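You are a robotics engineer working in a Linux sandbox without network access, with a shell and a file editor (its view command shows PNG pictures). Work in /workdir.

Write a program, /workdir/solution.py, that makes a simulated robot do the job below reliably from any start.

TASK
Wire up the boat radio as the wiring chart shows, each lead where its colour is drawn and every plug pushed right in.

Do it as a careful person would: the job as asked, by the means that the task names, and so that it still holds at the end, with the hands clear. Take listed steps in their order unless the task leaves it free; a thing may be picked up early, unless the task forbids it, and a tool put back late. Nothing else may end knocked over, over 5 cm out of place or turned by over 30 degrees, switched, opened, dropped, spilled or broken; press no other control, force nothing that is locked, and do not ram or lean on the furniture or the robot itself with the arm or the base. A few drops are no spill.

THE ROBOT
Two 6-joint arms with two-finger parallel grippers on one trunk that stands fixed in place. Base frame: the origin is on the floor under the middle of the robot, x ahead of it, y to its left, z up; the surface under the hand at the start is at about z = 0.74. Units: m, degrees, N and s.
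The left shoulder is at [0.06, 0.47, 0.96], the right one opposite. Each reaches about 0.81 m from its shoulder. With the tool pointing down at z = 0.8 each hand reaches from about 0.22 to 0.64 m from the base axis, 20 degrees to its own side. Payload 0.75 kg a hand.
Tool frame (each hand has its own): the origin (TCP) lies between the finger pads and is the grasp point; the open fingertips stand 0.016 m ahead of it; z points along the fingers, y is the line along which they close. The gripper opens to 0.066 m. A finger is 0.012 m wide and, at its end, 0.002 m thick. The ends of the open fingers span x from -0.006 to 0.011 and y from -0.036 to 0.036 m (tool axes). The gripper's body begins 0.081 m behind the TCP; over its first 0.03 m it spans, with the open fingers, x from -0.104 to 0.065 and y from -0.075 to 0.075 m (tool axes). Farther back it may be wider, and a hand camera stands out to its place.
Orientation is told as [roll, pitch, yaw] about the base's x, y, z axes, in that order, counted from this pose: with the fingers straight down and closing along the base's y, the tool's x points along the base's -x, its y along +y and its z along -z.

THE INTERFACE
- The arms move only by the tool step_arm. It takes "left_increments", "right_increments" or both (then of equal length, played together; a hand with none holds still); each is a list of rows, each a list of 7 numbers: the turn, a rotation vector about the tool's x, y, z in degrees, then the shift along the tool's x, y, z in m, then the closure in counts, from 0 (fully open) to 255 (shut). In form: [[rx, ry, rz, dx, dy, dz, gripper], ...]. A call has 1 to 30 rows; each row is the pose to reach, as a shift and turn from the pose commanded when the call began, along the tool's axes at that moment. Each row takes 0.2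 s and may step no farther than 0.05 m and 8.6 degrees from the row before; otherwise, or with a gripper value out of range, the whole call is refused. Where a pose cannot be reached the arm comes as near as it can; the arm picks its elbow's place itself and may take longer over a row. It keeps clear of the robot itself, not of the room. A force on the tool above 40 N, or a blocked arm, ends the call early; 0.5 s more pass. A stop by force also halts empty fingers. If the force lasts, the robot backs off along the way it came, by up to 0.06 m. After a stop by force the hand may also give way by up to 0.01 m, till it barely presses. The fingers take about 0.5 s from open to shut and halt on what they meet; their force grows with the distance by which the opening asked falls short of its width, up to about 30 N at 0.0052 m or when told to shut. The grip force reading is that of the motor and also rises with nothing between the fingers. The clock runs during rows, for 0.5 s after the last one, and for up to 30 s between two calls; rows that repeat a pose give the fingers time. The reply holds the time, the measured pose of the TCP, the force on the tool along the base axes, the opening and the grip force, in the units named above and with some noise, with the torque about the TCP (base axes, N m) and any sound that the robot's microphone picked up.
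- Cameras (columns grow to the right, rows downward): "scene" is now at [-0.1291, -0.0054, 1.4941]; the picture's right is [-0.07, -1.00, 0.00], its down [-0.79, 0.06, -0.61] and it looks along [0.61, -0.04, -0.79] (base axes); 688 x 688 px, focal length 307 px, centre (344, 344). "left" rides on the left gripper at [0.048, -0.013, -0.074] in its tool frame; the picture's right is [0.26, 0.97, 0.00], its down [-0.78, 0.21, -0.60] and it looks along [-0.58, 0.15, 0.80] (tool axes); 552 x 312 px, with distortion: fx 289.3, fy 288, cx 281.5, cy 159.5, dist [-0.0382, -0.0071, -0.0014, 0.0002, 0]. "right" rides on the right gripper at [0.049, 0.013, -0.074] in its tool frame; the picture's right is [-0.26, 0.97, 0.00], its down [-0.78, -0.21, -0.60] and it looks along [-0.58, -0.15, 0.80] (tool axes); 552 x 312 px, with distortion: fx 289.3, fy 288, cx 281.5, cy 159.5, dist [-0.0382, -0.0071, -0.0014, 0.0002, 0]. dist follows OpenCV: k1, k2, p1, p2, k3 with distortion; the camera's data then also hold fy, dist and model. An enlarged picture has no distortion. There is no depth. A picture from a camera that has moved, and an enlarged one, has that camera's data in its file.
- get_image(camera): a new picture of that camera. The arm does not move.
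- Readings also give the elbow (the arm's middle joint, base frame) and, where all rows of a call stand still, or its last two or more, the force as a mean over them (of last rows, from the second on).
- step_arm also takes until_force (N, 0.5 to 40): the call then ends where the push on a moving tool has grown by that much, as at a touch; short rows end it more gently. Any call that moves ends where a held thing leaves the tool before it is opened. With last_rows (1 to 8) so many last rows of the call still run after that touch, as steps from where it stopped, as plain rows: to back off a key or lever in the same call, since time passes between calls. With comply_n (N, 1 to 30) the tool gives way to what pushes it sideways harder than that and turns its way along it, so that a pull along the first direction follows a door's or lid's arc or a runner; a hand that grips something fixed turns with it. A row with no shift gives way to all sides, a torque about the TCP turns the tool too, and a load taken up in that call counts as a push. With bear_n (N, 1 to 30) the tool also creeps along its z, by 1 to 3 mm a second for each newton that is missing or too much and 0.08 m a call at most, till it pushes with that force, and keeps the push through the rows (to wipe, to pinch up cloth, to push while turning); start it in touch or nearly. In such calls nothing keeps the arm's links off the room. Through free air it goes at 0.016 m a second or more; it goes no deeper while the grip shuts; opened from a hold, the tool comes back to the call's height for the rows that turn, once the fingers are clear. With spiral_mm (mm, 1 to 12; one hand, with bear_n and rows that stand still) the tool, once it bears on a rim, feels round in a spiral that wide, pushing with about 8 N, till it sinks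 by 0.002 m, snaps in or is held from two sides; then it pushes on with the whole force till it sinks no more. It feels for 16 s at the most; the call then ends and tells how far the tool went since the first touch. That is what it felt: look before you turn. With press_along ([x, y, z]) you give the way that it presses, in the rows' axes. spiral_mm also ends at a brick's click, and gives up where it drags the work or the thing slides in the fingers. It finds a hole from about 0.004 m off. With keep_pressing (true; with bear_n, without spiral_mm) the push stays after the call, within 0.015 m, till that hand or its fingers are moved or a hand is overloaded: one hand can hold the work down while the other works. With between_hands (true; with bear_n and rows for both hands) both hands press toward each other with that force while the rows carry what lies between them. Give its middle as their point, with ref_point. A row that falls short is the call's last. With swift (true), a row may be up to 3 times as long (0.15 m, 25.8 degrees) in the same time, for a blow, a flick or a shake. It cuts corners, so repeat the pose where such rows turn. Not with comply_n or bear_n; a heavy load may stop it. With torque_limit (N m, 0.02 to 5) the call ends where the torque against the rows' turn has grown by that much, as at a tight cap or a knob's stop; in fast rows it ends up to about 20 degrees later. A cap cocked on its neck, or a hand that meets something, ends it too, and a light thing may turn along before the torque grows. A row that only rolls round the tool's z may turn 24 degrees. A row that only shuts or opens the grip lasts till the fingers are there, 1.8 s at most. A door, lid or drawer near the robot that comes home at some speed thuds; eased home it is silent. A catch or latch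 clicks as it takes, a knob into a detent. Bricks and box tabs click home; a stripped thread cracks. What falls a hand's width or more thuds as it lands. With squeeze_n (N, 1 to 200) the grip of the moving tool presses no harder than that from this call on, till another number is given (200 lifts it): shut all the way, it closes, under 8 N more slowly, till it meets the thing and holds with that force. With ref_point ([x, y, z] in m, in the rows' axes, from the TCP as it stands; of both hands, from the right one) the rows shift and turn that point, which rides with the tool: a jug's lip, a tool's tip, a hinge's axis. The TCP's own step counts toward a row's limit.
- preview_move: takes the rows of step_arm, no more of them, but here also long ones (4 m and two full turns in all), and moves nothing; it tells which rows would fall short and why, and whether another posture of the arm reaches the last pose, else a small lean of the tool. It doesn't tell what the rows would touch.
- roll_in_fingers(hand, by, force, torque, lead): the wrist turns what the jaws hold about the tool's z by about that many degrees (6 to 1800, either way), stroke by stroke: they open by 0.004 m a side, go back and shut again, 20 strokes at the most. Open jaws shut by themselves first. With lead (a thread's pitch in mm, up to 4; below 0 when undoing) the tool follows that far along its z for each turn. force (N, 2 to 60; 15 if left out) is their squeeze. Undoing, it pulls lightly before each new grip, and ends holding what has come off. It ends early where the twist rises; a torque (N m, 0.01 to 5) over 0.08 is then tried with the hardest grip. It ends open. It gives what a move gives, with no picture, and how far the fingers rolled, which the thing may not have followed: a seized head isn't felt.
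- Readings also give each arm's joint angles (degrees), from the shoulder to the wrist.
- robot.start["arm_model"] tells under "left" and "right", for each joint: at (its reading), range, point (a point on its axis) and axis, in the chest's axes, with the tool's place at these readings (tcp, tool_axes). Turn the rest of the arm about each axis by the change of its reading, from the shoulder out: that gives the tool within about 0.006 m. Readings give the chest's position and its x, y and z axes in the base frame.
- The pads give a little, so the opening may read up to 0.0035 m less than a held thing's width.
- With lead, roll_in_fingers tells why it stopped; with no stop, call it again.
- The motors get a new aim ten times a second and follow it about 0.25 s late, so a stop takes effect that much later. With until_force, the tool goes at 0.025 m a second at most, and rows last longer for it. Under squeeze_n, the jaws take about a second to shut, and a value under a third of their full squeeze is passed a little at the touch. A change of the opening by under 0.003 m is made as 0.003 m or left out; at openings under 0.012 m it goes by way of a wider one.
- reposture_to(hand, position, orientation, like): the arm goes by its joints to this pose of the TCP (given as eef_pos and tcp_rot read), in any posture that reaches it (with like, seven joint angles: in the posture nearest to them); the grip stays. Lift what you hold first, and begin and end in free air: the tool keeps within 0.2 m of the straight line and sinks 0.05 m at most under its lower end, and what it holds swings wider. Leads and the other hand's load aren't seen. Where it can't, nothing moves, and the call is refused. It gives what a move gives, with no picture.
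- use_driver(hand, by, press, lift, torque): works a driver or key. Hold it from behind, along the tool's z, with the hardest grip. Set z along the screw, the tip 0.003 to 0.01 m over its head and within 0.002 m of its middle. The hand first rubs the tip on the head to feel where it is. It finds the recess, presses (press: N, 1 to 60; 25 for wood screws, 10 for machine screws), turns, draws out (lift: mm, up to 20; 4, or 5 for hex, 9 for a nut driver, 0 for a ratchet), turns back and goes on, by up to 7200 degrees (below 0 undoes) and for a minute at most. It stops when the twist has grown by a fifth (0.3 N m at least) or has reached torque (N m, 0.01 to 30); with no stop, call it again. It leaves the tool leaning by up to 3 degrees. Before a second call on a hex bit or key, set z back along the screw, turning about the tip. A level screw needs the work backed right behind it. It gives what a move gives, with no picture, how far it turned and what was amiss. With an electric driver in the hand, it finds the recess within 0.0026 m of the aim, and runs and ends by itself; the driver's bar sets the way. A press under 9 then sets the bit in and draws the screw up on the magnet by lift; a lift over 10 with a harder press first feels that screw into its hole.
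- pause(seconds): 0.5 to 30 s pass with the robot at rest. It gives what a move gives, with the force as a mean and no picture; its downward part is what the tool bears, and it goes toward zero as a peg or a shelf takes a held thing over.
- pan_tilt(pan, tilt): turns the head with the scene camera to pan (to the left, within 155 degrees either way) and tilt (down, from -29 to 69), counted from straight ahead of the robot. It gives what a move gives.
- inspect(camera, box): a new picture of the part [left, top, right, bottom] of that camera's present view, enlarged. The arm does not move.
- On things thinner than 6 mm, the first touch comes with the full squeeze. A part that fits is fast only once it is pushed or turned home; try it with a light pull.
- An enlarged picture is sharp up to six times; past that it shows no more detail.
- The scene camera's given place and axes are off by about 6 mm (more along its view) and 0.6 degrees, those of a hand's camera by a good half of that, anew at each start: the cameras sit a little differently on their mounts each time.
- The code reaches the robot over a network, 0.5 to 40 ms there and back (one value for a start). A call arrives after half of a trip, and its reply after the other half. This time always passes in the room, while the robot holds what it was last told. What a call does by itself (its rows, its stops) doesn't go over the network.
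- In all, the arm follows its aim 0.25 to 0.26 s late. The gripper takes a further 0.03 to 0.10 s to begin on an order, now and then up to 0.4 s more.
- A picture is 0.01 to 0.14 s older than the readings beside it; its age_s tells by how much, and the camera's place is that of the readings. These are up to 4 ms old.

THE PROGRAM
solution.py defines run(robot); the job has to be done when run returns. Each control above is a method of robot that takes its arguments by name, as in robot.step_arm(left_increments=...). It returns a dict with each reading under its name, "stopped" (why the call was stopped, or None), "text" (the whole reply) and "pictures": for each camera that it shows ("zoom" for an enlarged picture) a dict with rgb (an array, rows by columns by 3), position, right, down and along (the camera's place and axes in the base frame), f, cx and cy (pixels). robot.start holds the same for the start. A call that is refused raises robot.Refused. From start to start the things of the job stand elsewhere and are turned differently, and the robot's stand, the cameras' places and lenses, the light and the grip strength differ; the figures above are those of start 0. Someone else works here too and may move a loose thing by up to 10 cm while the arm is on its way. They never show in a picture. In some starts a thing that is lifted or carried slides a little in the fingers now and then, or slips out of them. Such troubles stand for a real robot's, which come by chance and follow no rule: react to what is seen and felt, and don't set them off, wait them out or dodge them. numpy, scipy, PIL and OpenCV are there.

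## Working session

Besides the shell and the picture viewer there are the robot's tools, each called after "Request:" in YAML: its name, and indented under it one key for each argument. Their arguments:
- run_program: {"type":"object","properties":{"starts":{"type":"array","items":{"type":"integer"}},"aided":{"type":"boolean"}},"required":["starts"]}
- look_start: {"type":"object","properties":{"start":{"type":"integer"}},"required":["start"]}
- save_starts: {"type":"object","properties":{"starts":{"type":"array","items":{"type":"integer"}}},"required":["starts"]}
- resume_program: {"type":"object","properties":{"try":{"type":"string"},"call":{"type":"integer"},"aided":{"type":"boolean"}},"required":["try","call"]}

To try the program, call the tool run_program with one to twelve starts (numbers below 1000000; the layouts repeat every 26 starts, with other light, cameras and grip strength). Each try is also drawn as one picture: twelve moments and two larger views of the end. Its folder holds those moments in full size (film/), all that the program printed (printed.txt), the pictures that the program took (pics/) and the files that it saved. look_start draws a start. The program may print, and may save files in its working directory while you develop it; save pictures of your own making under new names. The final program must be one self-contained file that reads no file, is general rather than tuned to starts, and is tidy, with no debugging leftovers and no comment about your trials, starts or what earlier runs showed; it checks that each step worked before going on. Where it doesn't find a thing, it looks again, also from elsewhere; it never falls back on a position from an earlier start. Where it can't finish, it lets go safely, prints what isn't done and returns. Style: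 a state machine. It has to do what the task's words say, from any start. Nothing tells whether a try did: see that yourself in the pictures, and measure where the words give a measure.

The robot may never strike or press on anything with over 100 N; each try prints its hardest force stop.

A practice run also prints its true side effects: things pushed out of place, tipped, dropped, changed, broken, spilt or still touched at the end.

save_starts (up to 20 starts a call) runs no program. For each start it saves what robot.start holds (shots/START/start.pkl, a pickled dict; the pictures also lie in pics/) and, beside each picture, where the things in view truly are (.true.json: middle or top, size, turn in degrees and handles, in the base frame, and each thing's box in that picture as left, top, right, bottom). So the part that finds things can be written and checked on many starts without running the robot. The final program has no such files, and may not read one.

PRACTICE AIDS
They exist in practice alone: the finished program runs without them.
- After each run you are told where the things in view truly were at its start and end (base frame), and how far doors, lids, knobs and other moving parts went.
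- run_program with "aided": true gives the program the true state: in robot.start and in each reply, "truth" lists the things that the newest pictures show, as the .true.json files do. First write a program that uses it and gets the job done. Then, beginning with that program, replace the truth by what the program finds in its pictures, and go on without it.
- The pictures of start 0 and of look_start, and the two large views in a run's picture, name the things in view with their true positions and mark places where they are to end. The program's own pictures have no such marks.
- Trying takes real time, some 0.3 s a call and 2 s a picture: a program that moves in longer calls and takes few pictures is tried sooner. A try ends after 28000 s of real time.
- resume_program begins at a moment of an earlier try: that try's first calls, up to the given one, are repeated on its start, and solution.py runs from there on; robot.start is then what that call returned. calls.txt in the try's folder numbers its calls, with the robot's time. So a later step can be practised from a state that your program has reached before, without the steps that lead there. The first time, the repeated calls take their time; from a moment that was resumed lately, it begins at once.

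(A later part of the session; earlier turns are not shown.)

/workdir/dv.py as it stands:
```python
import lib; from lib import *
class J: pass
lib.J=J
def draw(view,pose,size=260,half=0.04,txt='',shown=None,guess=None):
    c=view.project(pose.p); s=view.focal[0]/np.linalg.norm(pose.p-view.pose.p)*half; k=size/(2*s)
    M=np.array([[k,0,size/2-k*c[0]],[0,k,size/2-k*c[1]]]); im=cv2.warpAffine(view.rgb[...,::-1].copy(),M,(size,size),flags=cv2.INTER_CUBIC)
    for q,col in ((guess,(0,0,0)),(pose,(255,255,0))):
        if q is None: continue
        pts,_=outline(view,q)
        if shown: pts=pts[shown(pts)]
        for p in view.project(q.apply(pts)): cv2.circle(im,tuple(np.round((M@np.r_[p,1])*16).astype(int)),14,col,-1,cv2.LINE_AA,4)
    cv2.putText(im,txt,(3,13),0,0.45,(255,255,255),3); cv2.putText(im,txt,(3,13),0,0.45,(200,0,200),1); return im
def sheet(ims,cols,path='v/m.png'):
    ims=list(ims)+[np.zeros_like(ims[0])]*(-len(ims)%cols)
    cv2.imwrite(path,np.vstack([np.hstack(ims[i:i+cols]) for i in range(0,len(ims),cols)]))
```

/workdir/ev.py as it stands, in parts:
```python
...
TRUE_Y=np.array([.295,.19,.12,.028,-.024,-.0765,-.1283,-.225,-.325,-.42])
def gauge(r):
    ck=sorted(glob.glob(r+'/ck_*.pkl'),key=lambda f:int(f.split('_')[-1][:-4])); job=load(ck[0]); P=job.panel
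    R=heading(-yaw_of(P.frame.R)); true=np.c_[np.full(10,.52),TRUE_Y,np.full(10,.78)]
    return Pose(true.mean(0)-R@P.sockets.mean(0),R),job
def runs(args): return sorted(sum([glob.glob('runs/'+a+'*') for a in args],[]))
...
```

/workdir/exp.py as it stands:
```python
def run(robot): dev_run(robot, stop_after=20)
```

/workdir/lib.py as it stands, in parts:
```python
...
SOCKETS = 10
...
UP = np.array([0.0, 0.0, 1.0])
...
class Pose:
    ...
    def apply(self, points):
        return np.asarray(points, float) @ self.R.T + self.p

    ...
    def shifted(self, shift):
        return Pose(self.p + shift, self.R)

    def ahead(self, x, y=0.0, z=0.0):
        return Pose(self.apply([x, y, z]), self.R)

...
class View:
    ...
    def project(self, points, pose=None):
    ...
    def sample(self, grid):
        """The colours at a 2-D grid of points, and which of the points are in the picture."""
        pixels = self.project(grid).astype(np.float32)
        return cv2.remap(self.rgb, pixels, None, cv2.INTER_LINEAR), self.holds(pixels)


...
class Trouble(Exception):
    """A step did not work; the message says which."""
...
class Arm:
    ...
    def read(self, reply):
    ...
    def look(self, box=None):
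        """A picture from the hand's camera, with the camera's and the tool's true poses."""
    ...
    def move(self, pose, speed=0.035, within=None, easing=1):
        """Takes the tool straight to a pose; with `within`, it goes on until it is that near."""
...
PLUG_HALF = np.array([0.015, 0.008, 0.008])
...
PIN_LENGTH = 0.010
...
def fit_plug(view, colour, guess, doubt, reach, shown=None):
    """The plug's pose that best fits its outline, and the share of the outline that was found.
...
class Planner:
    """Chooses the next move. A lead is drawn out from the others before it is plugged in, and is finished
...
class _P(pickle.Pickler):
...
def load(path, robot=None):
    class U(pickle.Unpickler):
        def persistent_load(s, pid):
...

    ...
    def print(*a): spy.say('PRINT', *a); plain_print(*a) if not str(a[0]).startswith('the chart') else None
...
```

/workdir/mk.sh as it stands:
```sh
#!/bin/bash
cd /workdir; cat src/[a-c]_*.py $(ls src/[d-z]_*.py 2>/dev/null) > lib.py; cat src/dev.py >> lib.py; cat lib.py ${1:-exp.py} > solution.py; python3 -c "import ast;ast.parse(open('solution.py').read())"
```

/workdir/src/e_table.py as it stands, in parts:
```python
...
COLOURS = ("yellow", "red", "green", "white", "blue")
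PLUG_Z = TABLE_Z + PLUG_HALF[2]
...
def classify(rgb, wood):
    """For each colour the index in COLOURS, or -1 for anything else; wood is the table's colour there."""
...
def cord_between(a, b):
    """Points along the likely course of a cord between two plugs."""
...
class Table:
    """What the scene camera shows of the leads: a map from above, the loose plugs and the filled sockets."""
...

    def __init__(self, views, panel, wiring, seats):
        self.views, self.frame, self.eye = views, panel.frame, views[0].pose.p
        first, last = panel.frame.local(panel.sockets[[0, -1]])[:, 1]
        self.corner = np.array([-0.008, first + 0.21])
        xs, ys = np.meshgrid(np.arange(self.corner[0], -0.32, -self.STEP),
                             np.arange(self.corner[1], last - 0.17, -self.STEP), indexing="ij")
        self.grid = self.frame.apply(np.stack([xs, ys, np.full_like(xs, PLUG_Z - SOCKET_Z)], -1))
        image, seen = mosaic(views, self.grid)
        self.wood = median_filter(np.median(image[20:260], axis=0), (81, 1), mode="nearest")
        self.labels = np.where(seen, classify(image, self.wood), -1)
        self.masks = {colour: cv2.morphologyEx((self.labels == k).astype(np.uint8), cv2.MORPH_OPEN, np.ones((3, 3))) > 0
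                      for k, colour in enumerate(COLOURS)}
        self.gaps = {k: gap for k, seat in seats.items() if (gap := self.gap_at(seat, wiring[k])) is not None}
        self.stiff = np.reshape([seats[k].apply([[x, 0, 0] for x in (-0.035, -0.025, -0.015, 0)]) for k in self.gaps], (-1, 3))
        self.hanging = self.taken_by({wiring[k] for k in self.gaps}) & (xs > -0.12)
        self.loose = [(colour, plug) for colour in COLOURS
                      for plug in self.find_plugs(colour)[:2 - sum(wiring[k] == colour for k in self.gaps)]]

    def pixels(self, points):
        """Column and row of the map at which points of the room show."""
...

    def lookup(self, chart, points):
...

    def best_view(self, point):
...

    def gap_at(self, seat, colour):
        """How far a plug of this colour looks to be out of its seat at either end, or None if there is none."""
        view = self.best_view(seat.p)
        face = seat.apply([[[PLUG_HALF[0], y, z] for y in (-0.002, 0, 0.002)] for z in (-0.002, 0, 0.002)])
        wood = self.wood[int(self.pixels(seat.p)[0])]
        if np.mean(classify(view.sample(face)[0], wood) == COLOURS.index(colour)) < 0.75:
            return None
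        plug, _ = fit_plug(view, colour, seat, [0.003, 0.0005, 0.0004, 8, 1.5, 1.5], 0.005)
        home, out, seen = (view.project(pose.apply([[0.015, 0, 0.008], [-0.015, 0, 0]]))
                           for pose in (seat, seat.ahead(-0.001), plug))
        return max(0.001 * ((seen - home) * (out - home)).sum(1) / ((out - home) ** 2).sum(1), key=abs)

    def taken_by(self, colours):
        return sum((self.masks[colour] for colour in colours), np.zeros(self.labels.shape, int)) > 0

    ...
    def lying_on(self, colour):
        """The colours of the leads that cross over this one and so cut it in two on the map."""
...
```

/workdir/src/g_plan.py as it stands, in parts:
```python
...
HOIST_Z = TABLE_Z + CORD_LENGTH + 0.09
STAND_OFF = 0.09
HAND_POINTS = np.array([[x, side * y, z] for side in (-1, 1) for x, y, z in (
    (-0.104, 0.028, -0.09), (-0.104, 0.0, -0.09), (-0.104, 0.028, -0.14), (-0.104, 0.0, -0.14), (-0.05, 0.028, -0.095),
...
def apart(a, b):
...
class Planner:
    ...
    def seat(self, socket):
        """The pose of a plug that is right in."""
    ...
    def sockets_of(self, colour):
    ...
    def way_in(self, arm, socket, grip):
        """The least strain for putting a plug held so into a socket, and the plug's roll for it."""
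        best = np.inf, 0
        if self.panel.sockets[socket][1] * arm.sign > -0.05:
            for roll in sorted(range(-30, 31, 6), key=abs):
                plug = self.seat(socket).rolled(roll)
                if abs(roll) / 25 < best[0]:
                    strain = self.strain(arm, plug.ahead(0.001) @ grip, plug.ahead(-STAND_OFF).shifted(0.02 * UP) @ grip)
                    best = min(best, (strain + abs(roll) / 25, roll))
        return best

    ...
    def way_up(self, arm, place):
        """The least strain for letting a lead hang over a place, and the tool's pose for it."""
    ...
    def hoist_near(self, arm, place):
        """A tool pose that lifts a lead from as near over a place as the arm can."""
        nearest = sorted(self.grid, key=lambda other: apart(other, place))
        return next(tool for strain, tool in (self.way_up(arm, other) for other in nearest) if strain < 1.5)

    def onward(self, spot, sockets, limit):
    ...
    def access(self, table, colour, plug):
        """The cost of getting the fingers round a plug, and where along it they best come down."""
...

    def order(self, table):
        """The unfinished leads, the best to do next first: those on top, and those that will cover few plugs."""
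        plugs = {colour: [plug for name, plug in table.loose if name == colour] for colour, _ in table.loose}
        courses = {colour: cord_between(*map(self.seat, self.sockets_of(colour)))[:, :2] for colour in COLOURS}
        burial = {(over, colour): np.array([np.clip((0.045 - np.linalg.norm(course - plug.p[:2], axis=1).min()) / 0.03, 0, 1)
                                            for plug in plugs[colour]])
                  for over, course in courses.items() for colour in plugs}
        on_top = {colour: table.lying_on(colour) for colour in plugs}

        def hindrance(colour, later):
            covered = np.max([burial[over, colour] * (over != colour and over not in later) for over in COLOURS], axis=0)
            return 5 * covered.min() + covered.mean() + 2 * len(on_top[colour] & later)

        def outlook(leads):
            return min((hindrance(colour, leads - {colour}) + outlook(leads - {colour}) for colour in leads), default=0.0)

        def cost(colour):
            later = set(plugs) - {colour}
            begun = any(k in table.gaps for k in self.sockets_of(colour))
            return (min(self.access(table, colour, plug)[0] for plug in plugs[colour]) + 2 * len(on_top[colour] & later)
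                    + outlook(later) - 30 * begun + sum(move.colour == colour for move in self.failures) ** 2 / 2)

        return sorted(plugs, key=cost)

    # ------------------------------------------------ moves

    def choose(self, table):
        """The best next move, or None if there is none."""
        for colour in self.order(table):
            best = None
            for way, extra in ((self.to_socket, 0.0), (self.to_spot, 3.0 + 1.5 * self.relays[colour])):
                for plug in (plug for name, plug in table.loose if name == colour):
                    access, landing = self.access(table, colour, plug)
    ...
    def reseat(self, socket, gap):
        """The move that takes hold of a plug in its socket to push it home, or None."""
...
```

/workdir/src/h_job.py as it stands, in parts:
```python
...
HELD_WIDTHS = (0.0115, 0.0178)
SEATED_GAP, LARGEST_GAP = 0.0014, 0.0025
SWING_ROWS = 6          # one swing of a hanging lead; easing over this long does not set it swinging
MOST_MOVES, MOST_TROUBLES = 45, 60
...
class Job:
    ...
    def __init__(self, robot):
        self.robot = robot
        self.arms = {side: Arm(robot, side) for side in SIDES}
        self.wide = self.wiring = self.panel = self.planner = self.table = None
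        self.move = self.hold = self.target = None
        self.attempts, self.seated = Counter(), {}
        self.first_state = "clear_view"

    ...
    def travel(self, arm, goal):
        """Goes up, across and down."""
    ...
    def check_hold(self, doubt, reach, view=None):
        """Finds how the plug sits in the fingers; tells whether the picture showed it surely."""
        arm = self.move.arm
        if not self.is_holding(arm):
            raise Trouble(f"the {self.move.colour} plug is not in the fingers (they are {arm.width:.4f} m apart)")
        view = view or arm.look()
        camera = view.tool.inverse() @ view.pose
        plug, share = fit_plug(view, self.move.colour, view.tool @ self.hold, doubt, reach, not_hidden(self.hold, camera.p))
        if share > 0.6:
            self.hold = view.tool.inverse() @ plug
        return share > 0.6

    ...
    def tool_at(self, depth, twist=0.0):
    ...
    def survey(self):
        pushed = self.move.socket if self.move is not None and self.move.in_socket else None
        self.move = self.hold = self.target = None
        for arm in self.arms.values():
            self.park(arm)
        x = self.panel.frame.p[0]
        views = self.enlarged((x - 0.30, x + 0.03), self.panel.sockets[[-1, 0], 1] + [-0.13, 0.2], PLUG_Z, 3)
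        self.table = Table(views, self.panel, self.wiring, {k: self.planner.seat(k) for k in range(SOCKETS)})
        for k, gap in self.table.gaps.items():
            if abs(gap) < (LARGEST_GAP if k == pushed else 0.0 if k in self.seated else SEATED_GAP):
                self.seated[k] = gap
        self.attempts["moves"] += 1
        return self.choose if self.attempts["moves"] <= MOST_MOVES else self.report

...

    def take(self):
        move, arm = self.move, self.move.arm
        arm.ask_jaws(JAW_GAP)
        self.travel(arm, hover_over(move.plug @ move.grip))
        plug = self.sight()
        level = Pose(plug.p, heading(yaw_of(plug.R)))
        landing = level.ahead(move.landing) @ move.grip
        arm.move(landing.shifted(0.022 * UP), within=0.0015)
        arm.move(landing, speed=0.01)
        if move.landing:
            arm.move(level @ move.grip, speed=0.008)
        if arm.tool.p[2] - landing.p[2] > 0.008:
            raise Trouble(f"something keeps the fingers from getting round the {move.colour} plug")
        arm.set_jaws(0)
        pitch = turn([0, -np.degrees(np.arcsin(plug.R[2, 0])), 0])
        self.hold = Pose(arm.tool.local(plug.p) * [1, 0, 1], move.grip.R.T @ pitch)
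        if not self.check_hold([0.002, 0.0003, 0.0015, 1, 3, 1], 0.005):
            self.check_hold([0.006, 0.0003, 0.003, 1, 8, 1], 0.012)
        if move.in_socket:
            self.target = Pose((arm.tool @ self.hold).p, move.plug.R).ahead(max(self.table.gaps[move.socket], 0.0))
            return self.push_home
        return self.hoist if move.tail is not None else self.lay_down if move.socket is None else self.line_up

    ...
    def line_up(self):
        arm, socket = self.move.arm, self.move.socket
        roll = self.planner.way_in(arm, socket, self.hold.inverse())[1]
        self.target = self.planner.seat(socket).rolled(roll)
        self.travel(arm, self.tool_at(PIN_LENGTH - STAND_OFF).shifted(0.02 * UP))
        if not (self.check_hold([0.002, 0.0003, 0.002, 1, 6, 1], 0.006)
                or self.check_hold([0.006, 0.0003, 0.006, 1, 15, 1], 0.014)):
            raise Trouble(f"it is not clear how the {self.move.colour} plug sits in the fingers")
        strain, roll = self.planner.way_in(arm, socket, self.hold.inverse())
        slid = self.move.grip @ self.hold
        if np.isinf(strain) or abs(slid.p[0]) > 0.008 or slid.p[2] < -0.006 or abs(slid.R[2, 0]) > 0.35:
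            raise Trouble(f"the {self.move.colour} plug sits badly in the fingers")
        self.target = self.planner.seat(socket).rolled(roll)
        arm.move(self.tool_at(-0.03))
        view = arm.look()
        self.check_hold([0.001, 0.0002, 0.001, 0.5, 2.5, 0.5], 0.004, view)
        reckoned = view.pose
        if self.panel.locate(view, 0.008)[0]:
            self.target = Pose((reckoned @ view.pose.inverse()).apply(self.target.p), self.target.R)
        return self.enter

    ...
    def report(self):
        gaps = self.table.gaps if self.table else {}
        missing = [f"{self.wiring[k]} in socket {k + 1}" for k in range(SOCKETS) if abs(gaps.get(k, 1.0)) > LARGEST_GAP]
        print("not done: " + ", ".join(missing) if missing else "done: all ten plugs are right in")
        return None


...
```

```bash
cd /workdir; mkdir -p old/v3; cp src/*.py old/v3/; python3 - <<'EOF'
import re
def sub(path, a, b):
    s = open(path).read(); assert s.count(a) == 1, (path, a, s.count(a)); open(path, 'w').write(s.replace(a, b))
T='src/e_table.py'
sub(T, "def __init__(self, views, panel, wiring, seats):", "def __init__(self, views, panel, wiring, seats, tried=()):")
sub(T, "        self.wood = median_filter(np.median(image[20:260], axis=0), (81, 1), mode=\"nearest\")\n",
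"""        wood = np.ma.median(np.ma.array(image, mask=np.dstack([~seen] * 3))[20:260], axis=0)
        self.wood = median_filter(wood.filled(np.median(image[seen], axis=0)), (81, 1), mode="nearest")
""")
sub(T, "        self.gaps = {k: gap for k, seat in seats.items() if (gap := self.gap_at(seat, wiring[k])) is not None}\n",
"        self.gaps = {k: self.gap_at(seat, wiring[k]) for k, seat in seats.items() if self.is_filled(seat, wiring[k], k in tried)}\n")
s=open(T).read()
a=s.index("    def gap_at("); b=s.index("    def taken_by(")
s=s[:a]+'''    def is_filled(self, seat, colour, tried):
        """Whether a plug of this colour hides a socket's hole; where one was put in, cords may hide part of it."""
        hole = [[PLUG_HALF[0], y, z] for y in (-0.002, 0, 0.002) for z in (-0.002, 0, 0.002)]
        top = [[x, y, PLUG_HALF[2]] for x in np.linspace(-0.012, 0.008, 6) for y in np.linspace(-0.006, 0.006, 5)]
        view, wood, own = self.best_view(seat.p), self.wood[int(self.pixels(seat.p)[0])], COLOURS.index(colour)
        hole, top = (classify(view.sample(seat.apply([points]))[0], wood) for points in (hole, top))
        if tried:
            return np.mean(hole >= 0) > 0.6 and np.mean(top == own) > 0.3
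        return np.mean(hole == own) > 0.75 and np.mean(top == own) > 0.7

    def gap_at(self, seat, colour):
        """How far a plug looks to be out of its seat, at whichever of its ends that is more."""
        view = self.best_view(seat.p)
        plug, _ = fit_plug(view, colour, seat, [0.003, 0.0005, 0.0004, 8, 1.5, 1.5], 0.005)
        home, out, seen = (view.project(pose.apply([[0.015, 0, 0.008], [-0.015, 0, 0]]))
                           for pose in (seat, seat.ahead(-0.001), plug))
        return max(0.001 * ((seen - home) * (out - home)).sum(1) / ((out - home) ** 2).sum(1))

'''+s[b:]
open(T,'w').write(s)

G='src/g_plan.py'
s=open(G).read()
a=s.index("    def order("); b=s.index("    # ------------------------------------------------ moves")
s=s[:a]+'''    def barring(self, colour, later):
        """The cost of a lead's cord hanging across sockets that later leads need; a taut one hangs high."""
        first, last = self.sockets_of(colour)
        taut = max(0.0, apart(*self.panel.sockets[[first, last]]) - 0.2)
        return 12 * taut * sum(self.wiring[k] in later for k in range(first + 1, last))

    def order(self, table):
        """The unfinished leads, the best to do next first: those on top, and those that will cover little."""
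        plugs = {colour: [plug for name, plug in table.loose if name == colour] for colour, _ in table.loose}
        on_top = {colour: table.lying_on(colour) for colour in plugs}
        burial, crossing = {}, {}
        for over, colour in itertools.product(COLOURS, plugs):
            course = cord_between(*map(self.seat, self.sockets_of(over))) * [1, 1, 0] + PLUG_Z * UP
            beside = np.array([np.linalg.norm(course - plug.p, axis=1).min() for plug in plugs[colour]])
            burial[over, colour] = np.clip((0.045 - beside) / 0.03, 0, 1)
            crossing[over, colour] = table.lookup(table.masks[colour], course).any()

        def disturbance(colour, later):
            return 1.2 * len(on_top[colour] & later) + self.barring(colour, later)

        def hindrance(colour, later):
            done = set(COLOURS) - later - {colour}
            covered = sum((burial[over, colour] for over in done), np.zeros(1))
            return 5 * covered.min() + covered.mean() + sum(crossing[over, colour] for over in done) + disturbance(colour, later)

        def outlook(leads):
            return min((hindrance(colour, leads - {colour}) + outlook(leads - {colour}) for colour in leads), default=0.0)

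        def cost(colour):
            later = set(plugs) - {colour}
            begun = any(k in table.gaps for k in self.sockets_of(colour))
            return (min(self.access(table, colour, plug)[0] for plug in plugs[colour]) + disturbance(colour, later)
                    + outlook(later) - 30 * begun + sum(move.colour == colour for move in self.failures) ** 2 / 2)

        return sorted(plugs, key=cost)

'''+s[b:]
open(G,'w').write(s)
sub(G, """        return next(tool for strain, tool in (self.way_up(arm, other) for other in nearest) if strain < 1.5)
""", """        for strain, tool in (self.way_up(arm, other) for other in nearest):
            if strain < 1.5:
                return tool
        raise Trouble(f"the {arm.side} arm cannot lift a lead high enough")
""")
sub(G, "STAND_OFF = 0.09\n", "STAND_OFF, APPROACH_RISE = 0.09, 0.028\n")
sub(G, "plug.ahead(-STAND_OFF).shifted(0.02 * UP) @ grip)", "plug.ahead(-STAND_OFF).shifted(APPROACH_RISE * UP) @ grip)")

H='src/h_job.py'
sub(H, "SEATED_GAP, LARGEST_GAP = 0.0014, 0.0025\n", "GAP_NOISE, SEATED_GAP, LARGEST_GAP = 0.0009, 0.0016, 0.0025\n")
sub(H, "        self.attempts, self.seated = Counter(), {}\n", "        self.attempts, self.pushes, self.gaps_when_pushed = Counter(), Counter(), {}\n")
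sub(H, "        pushed = self.move.socket if self.move is not None and self.move.in_socket else None\n", "")
s=open(H).read()
a=s.index("        self.table = Table(views"); b=s.index("    def take(self)")
s=s[:a]+'''        self.table = Table(views, self.panel, self.wiring, {k: self.planner.seat(k) for k in range(SOCKETS)}, self.pushes)
        self.gaps_when_pushed = {**self.table.gaps, **self.gaps_when_pushed}
        self.attempts["moves"] += 1
        return self.choose if self.attempts["moves"] <= MOST_MOVES else self.report

    def choose(self):
        """A plug that stands well out is pushed in at once, one that is in doubt when all else is done."""
        gaps = {k: gap for k, gap in self.table.gaps.items() if self.attempts["reseat", k] < 3}
        urgent = [k for k in gaps if gaps[k] > LARGEST_GAP]
        doubtful = [k for k in gaps if (gaps[k] > SEATED_GAP and self.pushes[k] < 2)
                    or gaps[k] > max(self.gaps_when_pushed[k], 0.0) + GAP_NOISE]
        self.move = None if urgent else self.planner.choose(self.table)
        for k in urgent or doubtful:
            if self.move is None:
                self.attempts["reseat", k] += 1
                self.move = self.planner.reseat(k, gaps[k])
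        return self.report if self.move is None else self.take

'''+s[b:]
open(H,'w').write(s)
sub(H, "self.travel(arm, self.tool_at(PIN_LENGTH - STAND_OFF).shifted(0.02 * UP))", "self.travel(arm, self.tool_at(PIN_LENGTH - STAND_OFF).shifted(APPROACH_RISE * UP))")
sub(H, "        arm.move(self.tool_at(-0.03))\n        view = arm.look()\n", "        arm.move(self.tool_at(-0.028).shifted(APPROACH_RISE * UP))\n        arm.move(self.tool_at(-0.028), speed=0.015)\n        view = arm.look()\n")
sub(H, "        arm = self.move.arm\n        lever =", "        arm = self.move.arm\n        self.pushes[self.move.socket] += 1\n        self.gaps_when_pushed.pop(self.move.socket, None)\n        lever =")
sub(H, "if abs(gaps.get(k, 1.0)) > LARGEST_GAP]", "if gaps.get(k, np.inf) > LARGEST_GAP]")
EOF
cat t13.py; cat t18.py; cat maps.py; ls runs | tail -8; nproc; df -h /workdir | tail -1; du -sh blobs runs
```

```text
from ev import *
for r in runs(sys.argv[2:]):
    G,job=gauge(r); log,notes=load(r+'/log.pkl'); print(r); W=job.wiring
    t=time.time(); P=Planner(job.arms,job.panel,W); print('init %.1f'%(time.time()-t), {(a.side[0],k):round(min(P.entries[a,k,l] for l in PLUGGING_LEANS),1) for a in job.arms.values() for k in range(10) if np.isfinite(min(P.entries[a,k,l] for l in PLUGGING_LEANS))})
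    for n in [n for n in notes if n['kind']=='survey'][::int(sys.argv[1])]:
        T=Table(n['views'],job.panel,W,{k:P.seat(k) for k in range(10)}); t=time.time(); m=P.choose(T)
        print(n['n'],''.join(map(str,T.gaps)),{c[0]:''.join(x[0] for x in T.lying_on(c)) for c in COLOURS if T.lying_on(c)},''.join(c[0] for c in P.order(T)),show(m) if m else None,'%.1fs'%(time.time()-t))
from ev import *
from collections import defaultdict
D=defaultdict(list)
for r in runs(sys.argv[1:]):
    G,job=gauge(r); log,notes=load(r+'/log.pkl'); P=job.planner
    ns=[n for n in notes if n['kind']=='survey']
    for n in ns[-1:]:
        for k in range(10):
            t=[t for t in n['truth'] if t['name'].endswith('plug') and t['centre'][2]>0.77 and abs(t['centre'][1]-TRUE_Y[k])<0.01]
            if not t: continue
            seat=P.seat(k); v=min(n['views'],key=lambda v:np.abs(v.project(seat.p)-344).max())
            plug,sh=fit_plug(v,job.wiring[k],seat,[0.003,0.0005,0.0004,8,1.5,1.5],0.005)
            home,out,seen=(v.project(p.apply([[0.015,0,0.008],[-0.015,0,0]])) for p in (seat,seat.ahead(-0.001),plug))
            g=((seen-home)*(out-home)).sum(1)/((out-home)**2).sum(1)
            D[k].append('%4.1f/%4.1f(%d)'%(*g,505-round(t[0]['centre'][0]*1000)))
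for k in range(10): print(k,' '.join(D[k]))
from dv import *
import sys,glob
r=glob.glob('runs/'+sys.argv[1]+'*')[0]; log,notes=load(r+'/log.pkl')
step=float(sys.argv[2]) if len(sys.argv)>2 else 0.002
xs,ys=np.meshgrid(np.arange(0.55,0.2,-step),np.arange(0.48,-0.58,-step),indexing='ij'); grid=np.stack([xs,ys,np.full_like(xs,0.748)],-1)
takes={int(l.split()[0]):l.split('take')[1].strip() for l in open(r+'/trace.txt') if ' take ' in l}
ims=[]; last=None; want=[int(a) for a in sys.argv[3:]]
for n in notes:
    if n['kind']=='survey' and (not want or n['n'] in want):
        im=mosaic(n['views'],grid)[0][...,::-1].copy()
        if not want and last is not None and (np.abs(im.astype(int)-last).max(-1)>50).sum()<30: continue
        last=im.copy(); txt=f"{n['n']} "+takes.get(n['n'],'')
        cv2.putText(im,txt,(3,im.shape[0]-4),0,0.4,(0,0,0),3); cv2.putText(im,txt,(3,im.shape[0]-4),0,0.4,(255,255,255),1); ims.append(im)
sheet(ims,max(1,int(1600/ims[0].shape[1])))
020_start2
021_start1
021_start3
022_start1
023_start1
024_start1
025_start1
025_start3
2
/dev/vda        252G  4.1G   78G   5% /
1.3G	blobs
1.1G	runs
```

```bash
cd /workdir; echo 'def run(robot): dev_run(robot, stop_after=26)' > exp.py; ./mk.sh; cat ev.py; cat > t19.py <<'EOF'
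from ev import *
for r in runs(sys.argv[1:]):
    G,job=gauge(r); log,notes=load(r+'/log.pkl'); W=job.wiring; P=Planner(job.arms,job.panel,W); bad=[]
    ns=[n for n in notes if n['kind']=='survey']; tried=set()
    for n in ns:
        true={k for k in range(10) for t in n['truth'] if t['name'].endswith('plug') and t['centre'][2]>0.77 and t['centre'][0]>0.49 and abs(t['centre'][1]-TRUE_Y[k])<0.01}
        tried|=true
        T=Table(n['views'],job.panel,W,{k:P.seat(k) for k in range(10)},tried)
        T2=Table(n['views'],job.panel,W,{k:P.seat(k) for k in range(10)},range(10))
        if set(T.gaps)!=true or set(T2.gaps)!=true or len(T.gaps)+len(T.loose)!=10: bad.append((n['n'],set(T.gaps)^true,set(T2.gaps)^true,len(T.gaps)+len(T.loose)))
    print(r,len(ns),bad, ''.join(c[0] for c in P.order(Table(ns[0]['views'],job.panel,W,{k:P.seat(k) for k in range(10)}))))
EOF
python3 t19.py 021 025
```

```text
from dv import *
import sys,glob
TRUE_Y=np.array([.295,.19,.12,.028,-.024,-.0765,-.1283,-.225,-.325,-.42])
def gauge(r):
    ck=sorted(glob.glob(r+'/ck_*.pkl'),key=lambda f:int(f.split('_')[-1][:-4])); job=load(ck[0]); P=job.panel
    R=heading(-yaw_of(P.frame.R)); true=np.c_[np.full(10,.52),TRUE_Y,np.full(10,.78)]
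    return Pose(true.mean(0)-R@P.sockets.mean(0),R),job
def runs(args): return sorted(sum([glob.glob('runs/'+a+'*') for a in args],[]))
def err(G,plug,t):
    e=G@plug; T=true_pose(t); return np.r_[T.local(e.p)*1000, wrap(yaw_of(e.R)-yaw_of(T.R)), 90+np.degrees(np.arcsin(e.R[2,0]))-t['tilt']]
if __name__=='__main__':
    for r in runs(sys.argv[1:]):
        G,job=gauge(r); log,notes=load(r+'/log.pkl'); print(r)
        for n in notes:
            if n['kind']!='fit': continue
            v=n['view']; T=G.inverse()@true_pose(n['truth'])
            if n['hold'] is None:
                hsv=lambda c:cv2.cvtColor(np.float32(c).reshape(1,-1,3)/255,cv2.COLOR_RGB2HSV)[0]
                top=hsv(own_colour(v,n['plug']))[0]; rear=hsv(v.sample(n['plug'].apply([[[-0.015,0.004,0.006]]]))[0])[0]; wood=hsv(v.sample(n['plug'].apply([[[0.0,0.02,-0.008]]]))[0])[0]
                print(f"\n{n['n']:4d} {n['colour']:6s} {n['side'][0]} top %3.0f %.2f %.2f rear %3.0f %.2f %.2f wood %3.0f %.2f %.2f"%(*top,*rear,*wood),'g',err(G,n['guess'],n['truth'])[:2].round(1),end=' ')
            print('|%.2f'%n['share'],err(G,n['plug'],n['truth'])[:3].round(1),end=' ')
        print()
runs/021_start1 19 [] ybgwr
runs/021_start3 19 [] gybrw
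runs/025_start1 12 [] ybgwr
runs/025_start3 21 [] gybrw
```

Request:
run_program:
  starts: [4,5,6,7,8,9]
  aided: true

```text
start 4: the program ran to its end; ended at 866 s after 540 calls; force stops 1, the hardest at 52 N; side effects: none; picture: runs/026_start4/film.png
truly, at the start (base frame, m): yellow radio lead middle [0.337, -0.058, 0.743]; yellow radio plug middle [0.453, -0.025, 0.748], turned -98.0 degrees; yellow radio plug middle [0.44, -0.12, 0.748], turned -98.0 degrees; red radio lead middle [0.248, 0.068, 0.743]; red radio plug middle [0.34, 0.145, 0.748], turned -73.0 degrees; red radio plug middle [0.367, 0.053, 0.748], turned -73.0 degrees; green radio lead middle [0.35, 0.287, 0.743]; green radio plug middle [0.468, 0.307, 0.748], turned -104.0 degrees; green radio plug middle [0.445, 0.213, 0.748], turned -104.0 degrees; white radio lead middle [0.297, -0.395, 0.743]; white radio plug middle [0.387, -0.316, 0.748], turned -72.0 degrees; white radio plug middle [0.416, -0.408, 0.748], turned -72.0 degrees; blue radio lead middle [0.339, -0.248, 0.743]; blue radio plug middle [0.423, -0.163, 0.748], turned -69.0 degrees; blue radio plug middle [0.458, -0.253, 0.748], turned -69.0 degrees
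truly, at the end (base frame, m): yellow radio lead middle [0.398, 0.239, 0.761]; yellow radio plug middle [0.505, 0.295, 0.78], turned -90.0 degrees; yellow radio plug middle [0.505, 0.19, 0.78], turned -90.0 degrees; red radio lead middle [0.397, 0.084, 0.767]; red radio plug middle [0.505, 0.028, 0.78], turned -90.0 degrees; red radio plug middle [0.505, 0.12, 0.78], turned 90.0 degrees; green radio lead middle [0.405, -0.126, 0.765]; green radio plug middle [0.505, -0.024, 0.78], turned -90.0 degrees; green radio plug middle [0.505, -0.225, 0.78], turned -90.0 degrees; white radio lead middle [0.426, -0.216, 0.768]; white radio plug middle [0.504, -0.077, 0.779], turned 92.0 degrees; white radio plug middle [0.504, -0.325, 0.78], turned -90.0 degrees; blue radio lead middle [0.428, -0.272, 0.774]; blue radio plug middle [0.505, -0.42, 0.78], turned 90.0 degrees; blue radio plug middle [0.505, -0.128, 0.78], turned -90.0 degrees
line_up: the yellow plug sits badly in the fingers
lay_down: the left arm cannot reach [ 0.45  -0.023  0.759]
lower: the left arm cannot reach [ 0.451 -0.023  0.762]
line_up: the blue plug sits badly in the fingers
line_up: the left arm cannot reach [0.413 0.2   0.821]
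done: all ten plugs are right in

start 5: the program ran to its end; ended at 847 s after 538 calls; force stops 5, the hardest at 42 N; side effects: none; picture: runs/026_start5/film.png
truly, at the start (base frame, m): yellow radio lead middle [0.314, 0.057, 0.743]; yellow radio plug middle [0.417, 0.117, 0.748], turned -84.0 degrees; yellow radio plug middle [0.43, 0.022, 0.748], turned -83.0 degrees; red radio lead middle [0.254, 0.143, 0.744]; red radio plug middle [0.375, 0.158, 0.748], turned -106.0 degrees; red radio plug middle [0.343, 0.066, 0.748], turned -105.0 degrees; green radio lead middle [0.345, 0.351, 0.743]; green radio plug middle [0.465, 0.348, 0.748], turned -116.0 degrees; green radio plug middle [0.423, 0.261, 0.748], turned -115.0 degrees; white radio lead middle [0.277, -0.418, 0.743]; white radio plug middle [0.338, -0.315, 0.748], turned -54.0 degrees; white radio plug middle [0.395, -0.393, 0.748], turned -54.0 degrees; blue radio lead middle [0.357, -0.327, 0.743]; blue radio plug middle [0.418, -0.224, 0.748], turned -54.0 degrees; blue radio plug middle [0.474, -0.302, 0.748], turned -54.0 degrees
truly, at the end (base frame, m): yellow radio lead middle [0.404, 0.246, 0.775]; yellow radio plug middle [0.505, 0.19, 0.78], turned -90.0 degrees; yellow radio plug middle [0.505, 0.295, 0.78], turned -31.0 degrees; red radio lead middle [0.398, 0.075, 0.771]; red radio plug middle [0.505, 0.028, 0.78], turned -90.0 degrees; red radio plug middle [0.505, 0.12, 0.78], turned 90.0 degrees; green radio lead middle [0.445, -0.146, 0.783]; green radio plug middle [0.505, -0.024, 0.78], turned 90.0 degrees; green radio plug middle [0.505, -0.225, 0.78], turned -90.0 degrees; white radio lead middle [0.469, -0.207, 0.769]; white radio plug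 middle [0.505, -0.076, 0.78], turned -90.0 degrees; white radio plug middle [0.505, -0.325, 0.78], turned -90.0 degrees; blue radio lead middle [0.438, -0.267, 0.757]; blue radio plug middle [0.505, -0.128, 0.78], turned -90.0 degrees; blue radio plug middle [0.505, -0.42, 0.78], turned -90.0 degrees
hoist: the right arm was stopped: stopped in row 10 (right hand): the force on the tool passed its limit at 40 N (the readings are from after the stop); the commanded pose is now the measured one
hoist: the right arm was stopped: stopped in row 7 (right hand): the force on the tool passed its limit at 40 N (the readings are from after the stop); the commanded pose is now the measured one
lay_down: the right arm was stopped: stopped in row 6 (right hand): the force on the tool passed its limit at 40 N (the readings are from after the stop); the commanded pose is now the measured one
take: something keeps the fingers from getting round the blue plug
take: the blue plug is not in the fingers (they are 0.0000 m apart)
hoist: the right arm was stopped: stopped in row 10 (right hand): the force on the tool passed its limit at 40 N (the readings are from after the stop); the commanded pose is now the measured one
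lay_down: the right arm was stopped: stopped in row 15 (right hand): the arm was blocked (hand on something outside); the commanded pose is now the measured one
line_up: the blue plug sits badly in the fingers
done: all ten plugs are right in

start 6: the program ran to its end; ended at 696 s after 439 calls; force stops 0; side effects: none; picture: runs/026_start6/film.png
truly, at the start (base frame, m): yellow radio lead middle [0.344, -0.065, 0.743]; yellow radio plug middle [0.458, -0.027, 0.748], turned -96.0 degrees; yellow radio plug middle [0.449, -0.123, 0.748], turned -96.0 degrees; red radio lead middle [0.329, 0.071, 0.743]; red radio plug middle [0.443, 0.106, 0.748], turned -96.0 degrees; red radio plug middle [0.432, 0.011, 0.748], turned -96.0 degrees; green radio lead middle [0.363, 0.238, 0.743]; green radio plug middle [0.48, 0.263, 0.748], turned -102.0 degrees; green radio plug middle [0.46, 0.169, 0.748], turned -102.0 degrees; white radio lead middle [0.27, -0.274, 0.743]; white radio plug middle [0.373, -0.213, 0.748], turned -83.0 degrees; white radio plug middle [0.385, -0.308, 0.748], turned -83.0 degrees; blue radio lead middle [0.244, -0.161, 0.743]; blue radio plug middle [0.31, -0.062, 0.748], turned -57.0 degrees; blue radio plug middle [0.362, -0.142, 0.748], turned -57.0 degrees
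truly, at the end (base frame, m): yellow radio lead middle [0.4, 0.259, 0.769]; yellow radio plug middle [0.505, 0.19, 0.78], turned -90.0 degrees; yellow radio plug middle [0.505, 0.295, 0.78], turned 90.0 degrees; red radio lead middle [0.397, 0.076, 0.76]; red radio plug middle [0.505, 0.12, 0.78], turned -90.0 degrees; red radio plug middle [0.505, 0.028, 0.78], turned -90.0 degrees; green radio lead middle [0.408, -0.131, 0.772]; green radio plug middle [0.505, -0.225, 0.78], turned 87.0 degrees; green radio plug middle [0.505, -0.024, 0.78], turned -90.0 degrees; white radio lead middle [0.416, -0.2, 0.761]; white radio plug middle [0.505, -0.076, 0.78], turned -90.0 degrees; white radio plug middle [0.505, -0.325, 0.78], turned -90.0 degrees; blue radio lead middle [0.428, -0.274, 0.765]; blue radio plug middle [0.505, -0.128, 0.78], turned -90.0 degrees; blue radio plug middle [0.505, -0.42, 0.78], turned -90.0 degrees
done: all ten plugs are right in

start 7: the program ran to its end; ended at 678 s after 436 calls; force stops 0; side effects: none; picture: runs/026_start7/film.png
truly, at the start (base frame, m): yellow radio lead middle [0.356, -0.044, 0.743]; yellow radio plug middle [0.463, 0.012, 0.748], turned -87.0 degrees; yellow radio plug middle [0.468, -0.083, 0.748], turned -87.0 degrees; red radio lead middle [0.302, 0.049, 0.744]; red radio plug middle [0.423, 0.058, 0.748], turned -109.0 degrees; red radio plug middle [0.388, -0.032, 0.748], turned -109.0 degrees; green radio lead middle [0.36, 0.235, 0.743]; green radio plug middle [0.443, 0.321, 0.748], turned -68.0 degrees; green radio plug middle [0.48, 0.232, 0.748], turned -68.0 degrees; white radio lead middle [0.315, -0.412, 0.743]; white radio plug middle [0.38, -0.311, 0.748],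 turned -56.0 degrees; white radio plug middle [0.433, -0.391, 0.748], turned -56.0 degrees; blue radio lead middle [0.343, -0.262, 0.743]; blue radio plug middle [0.427, -0.18, 0.748], turned -67.0 degrees; blue radio plug middle [0.464, -0.268, 0.748], turned -67.0 degrees; wiring chart middle [0.774, 0.024, 0.948], turned -93.0 degrees
truly, at the end (base frame, m): yellow radio lead middle [0.398, 0.242, 0.763]; yellow radio plug middle [0.505, 0.19, 0.78], turned 90.0 degrees; yellow radio plug middle [0.505, 0.295, 0.78], turned 90.0 degrees; red radio lead middle [0.403, 0.087, 0.765]; red radio plug middle [0.505, 0.028, 0.78], turned -89.0 degrees; red radio plug middle [0.505, 0.12, 0.78], turned 90.0 degrees; green radio lead middle [0.404, -0.128, 0.766]; green radio plug middle [0.504, -0.024, 0.779], turned -90.0 degrees; green radio plug middle [0.505, -0.225, 0.78], turned -90.0 degrees; white radio lead middle [0.425, -0.212, 0.763]; white radio plug middle [0.505, -0.325, 0.78], turned 95.0 degrees; white radio plug middle [0.505, -0.076, 0.78], turned -90.0 degrees; blue radio lead middle [0.427, -0.271, 0.771]; blue radio plug middle [0.505, -0.128, 0.78], turned -89.0 degrees; blue radio plug middle [0.505, -0.42, 0.78], turned -90.0 degrees
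the left camera's place on the hand is taken as given
lay_down: the left arm cannot reach [ 0.329 -0.144  0.766]
lower: the left arm cannot reach [ 0.33  -0.144  0.769]
line_up: the yellow plug sits badly in the fingers
done: all ten plugs are right in

start 8: the program ran to its end; ended at 761 s after 482 calls; force stops 0; side effects: none; picture: runs/026_start8/film.png
truly, at the start (base frame, m): yellow radio lead middle [0.305, -0.086, 0.743]; yellow radio plug middle [0.387, 0.001, 0.748], turned -66.0 degrees; yellow radio plug middle [0.425, -0.087, 0.748], turned -66.0 degrees; red radio lead middle [0.347, 0.069, 0.743]; red radio plug middle [0.456, 0.119, 0.748], turned -89.0 degrees; red radio plug middle [0.458, 0.023, 0.748], turned -89.0 degrees; green radio lead middle [0.297, 0.351, 0.743]; green radio plug middle [0.414, 0.321, 0.748], turned -128.0 degrees; green radio plug middle [0.355, 0.246, 0.748], turned -128.0 degrees; white radio lead middle [0.356, -0.368, 0.743]; white radio plug middle [0.45, -0.295, 0.748], turned -76.0 degrees; white radio plug middle [0.474, -0.388, 0.748], turned -76.0 degrees; blue radio lead middle [0.257, -0.251, 0.743]; blue radio plug middle [0.324, -0.152, 0.748], turned -58.0 degrees; blue radio plug middle [0.375, -0.233, 0.748], turned -58.0 degrees
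truly, at the end (base frame, m): yellow radio lead middle [0.398, 0.246, 0.771]; yellow radio plug middle [0.505, 0.19, 0.78], turned -90.0 degrees; yellow radio plug middle [0.505, 0.295, 0.78], turned 90.0 degrees; red radio lead middle [0.397, 0.077, 0.771]; red radio plug middle [0.505, 0.028, 0.78], turned -90.0 degrees; red radio plug middle [0.505, 0.12, 0.78], turned 90.0 degrees; green radio lead middle [0.408, -0.127, 0.77]; green radio plug middle [0.505, -0.024, 0.78], turned 90.0 degrees; green radio plug middle [0.505, -0.225, 0.78], turned -76.0 degrees; white radio lead middle [0.417, -0.194, 0.763]; white radio plug middle [0.505, -0.076, 0.78], turned -90.0 degrees; white radio plug middle [0.505, -0.324, 0.78], turned -90.0 degrees; blue radio lead middle [0.466, -0.281, 0.782]; blue radio plug middle [0.504, -0.419, 0.78], turned 71.0 degrees; blue radio plug middle [0.504, -0.129, 0.78], turned -88.0 degrees
take: the left arm cannot reach [ 0.368 -0.013  0.761]
done: all ten plugs are right in

start 9: the program ran to its end; ended at 678 s after 425 calls; force stops 0; side effects: none; picture: runs/026_start9/film.png
truly, at the start (base frame, m): yellow radio lead middle [0.292, 0.031, 0.744]; yellow radio plug middle [0.391, 0.099, 0.748], turned -79.0 degrees; yellow radio plug middle [0.409, 0.004, 0.748], turned -79.0 degrees; red radio lead middle [0.297, -0.014, 0.743]; red radio plug middle [0.396, 0.054, 0.748], turned -79.0 degrees; red radio plug middle [0.414, -0.04, 0.748], turned -79.0 degrees; green radio lead middle [0.3, 0.224, 0.743]; green radio plug middle [0.358, 0.329, 0.748], turned -52.0 degrees; green radio plug middle [0.416, 0.253, 0.748], turned -52.0 degrees; white radio lead middle [0.276, -0.276, 0.744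]; white radio plug middle [0.391, -0.307, 0.748], turned -133.0 degrees; white radio plug middle [0.33, -0.387, 0.748], turned -128.0 degrees; blue radio lead middle [0.328, -0.227, 0.743]; blue radio plug middle [0.395, -0.128, 0.748], turned -58.0 degrees; blue radio plug middle [0.446, -0.209, 0.748], turned -58.0 degrees
truly, at the end (base frame, m): yellow radio lead middle [0.398, 0.242, 0.771]; yellow radio plug middle [0.505, 0.19, 0.78], turned -90.0 degrees; yellow radio plug middle [0.505, 0.295, 0.78], turned 90.0 degrees; red radio lead middle [0.397, 0.074, 0.76]; red radio plug middle [0.505, 0.12, 0.78], turned -90.0 degrees; red radio plug middle [0.505, 0.028, 0.78], turned -90.0 degrees; green radio lead middle [0.406, -0.123, 0.76]; green radio plug middle [0.505, -0.024, 0.78], turned -86.0 degrees; green radio plug middle [0.505, -0.225, 0.78], turned -90.0 degrees; white radio lead middle [0.416, -0.2, 0.759]; white radio plug middle [0.505, -0.076, 0.78], turned -90.0 degrees; white radio plug middle [0.505, -0.325, 0.78], turned -90.0 degrees; blue radio lead middle [0.432, -0.276, 0.775]; blue radio plug middle [0.505, -0.42, 0.78], turned 90.0 degrees; blue radio plug middle [0.505, -0.128, 0.78], turned -90.0 degrees
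line_up: the yellow plug sits badly in the fingers
done: all ten plugs are right in
```

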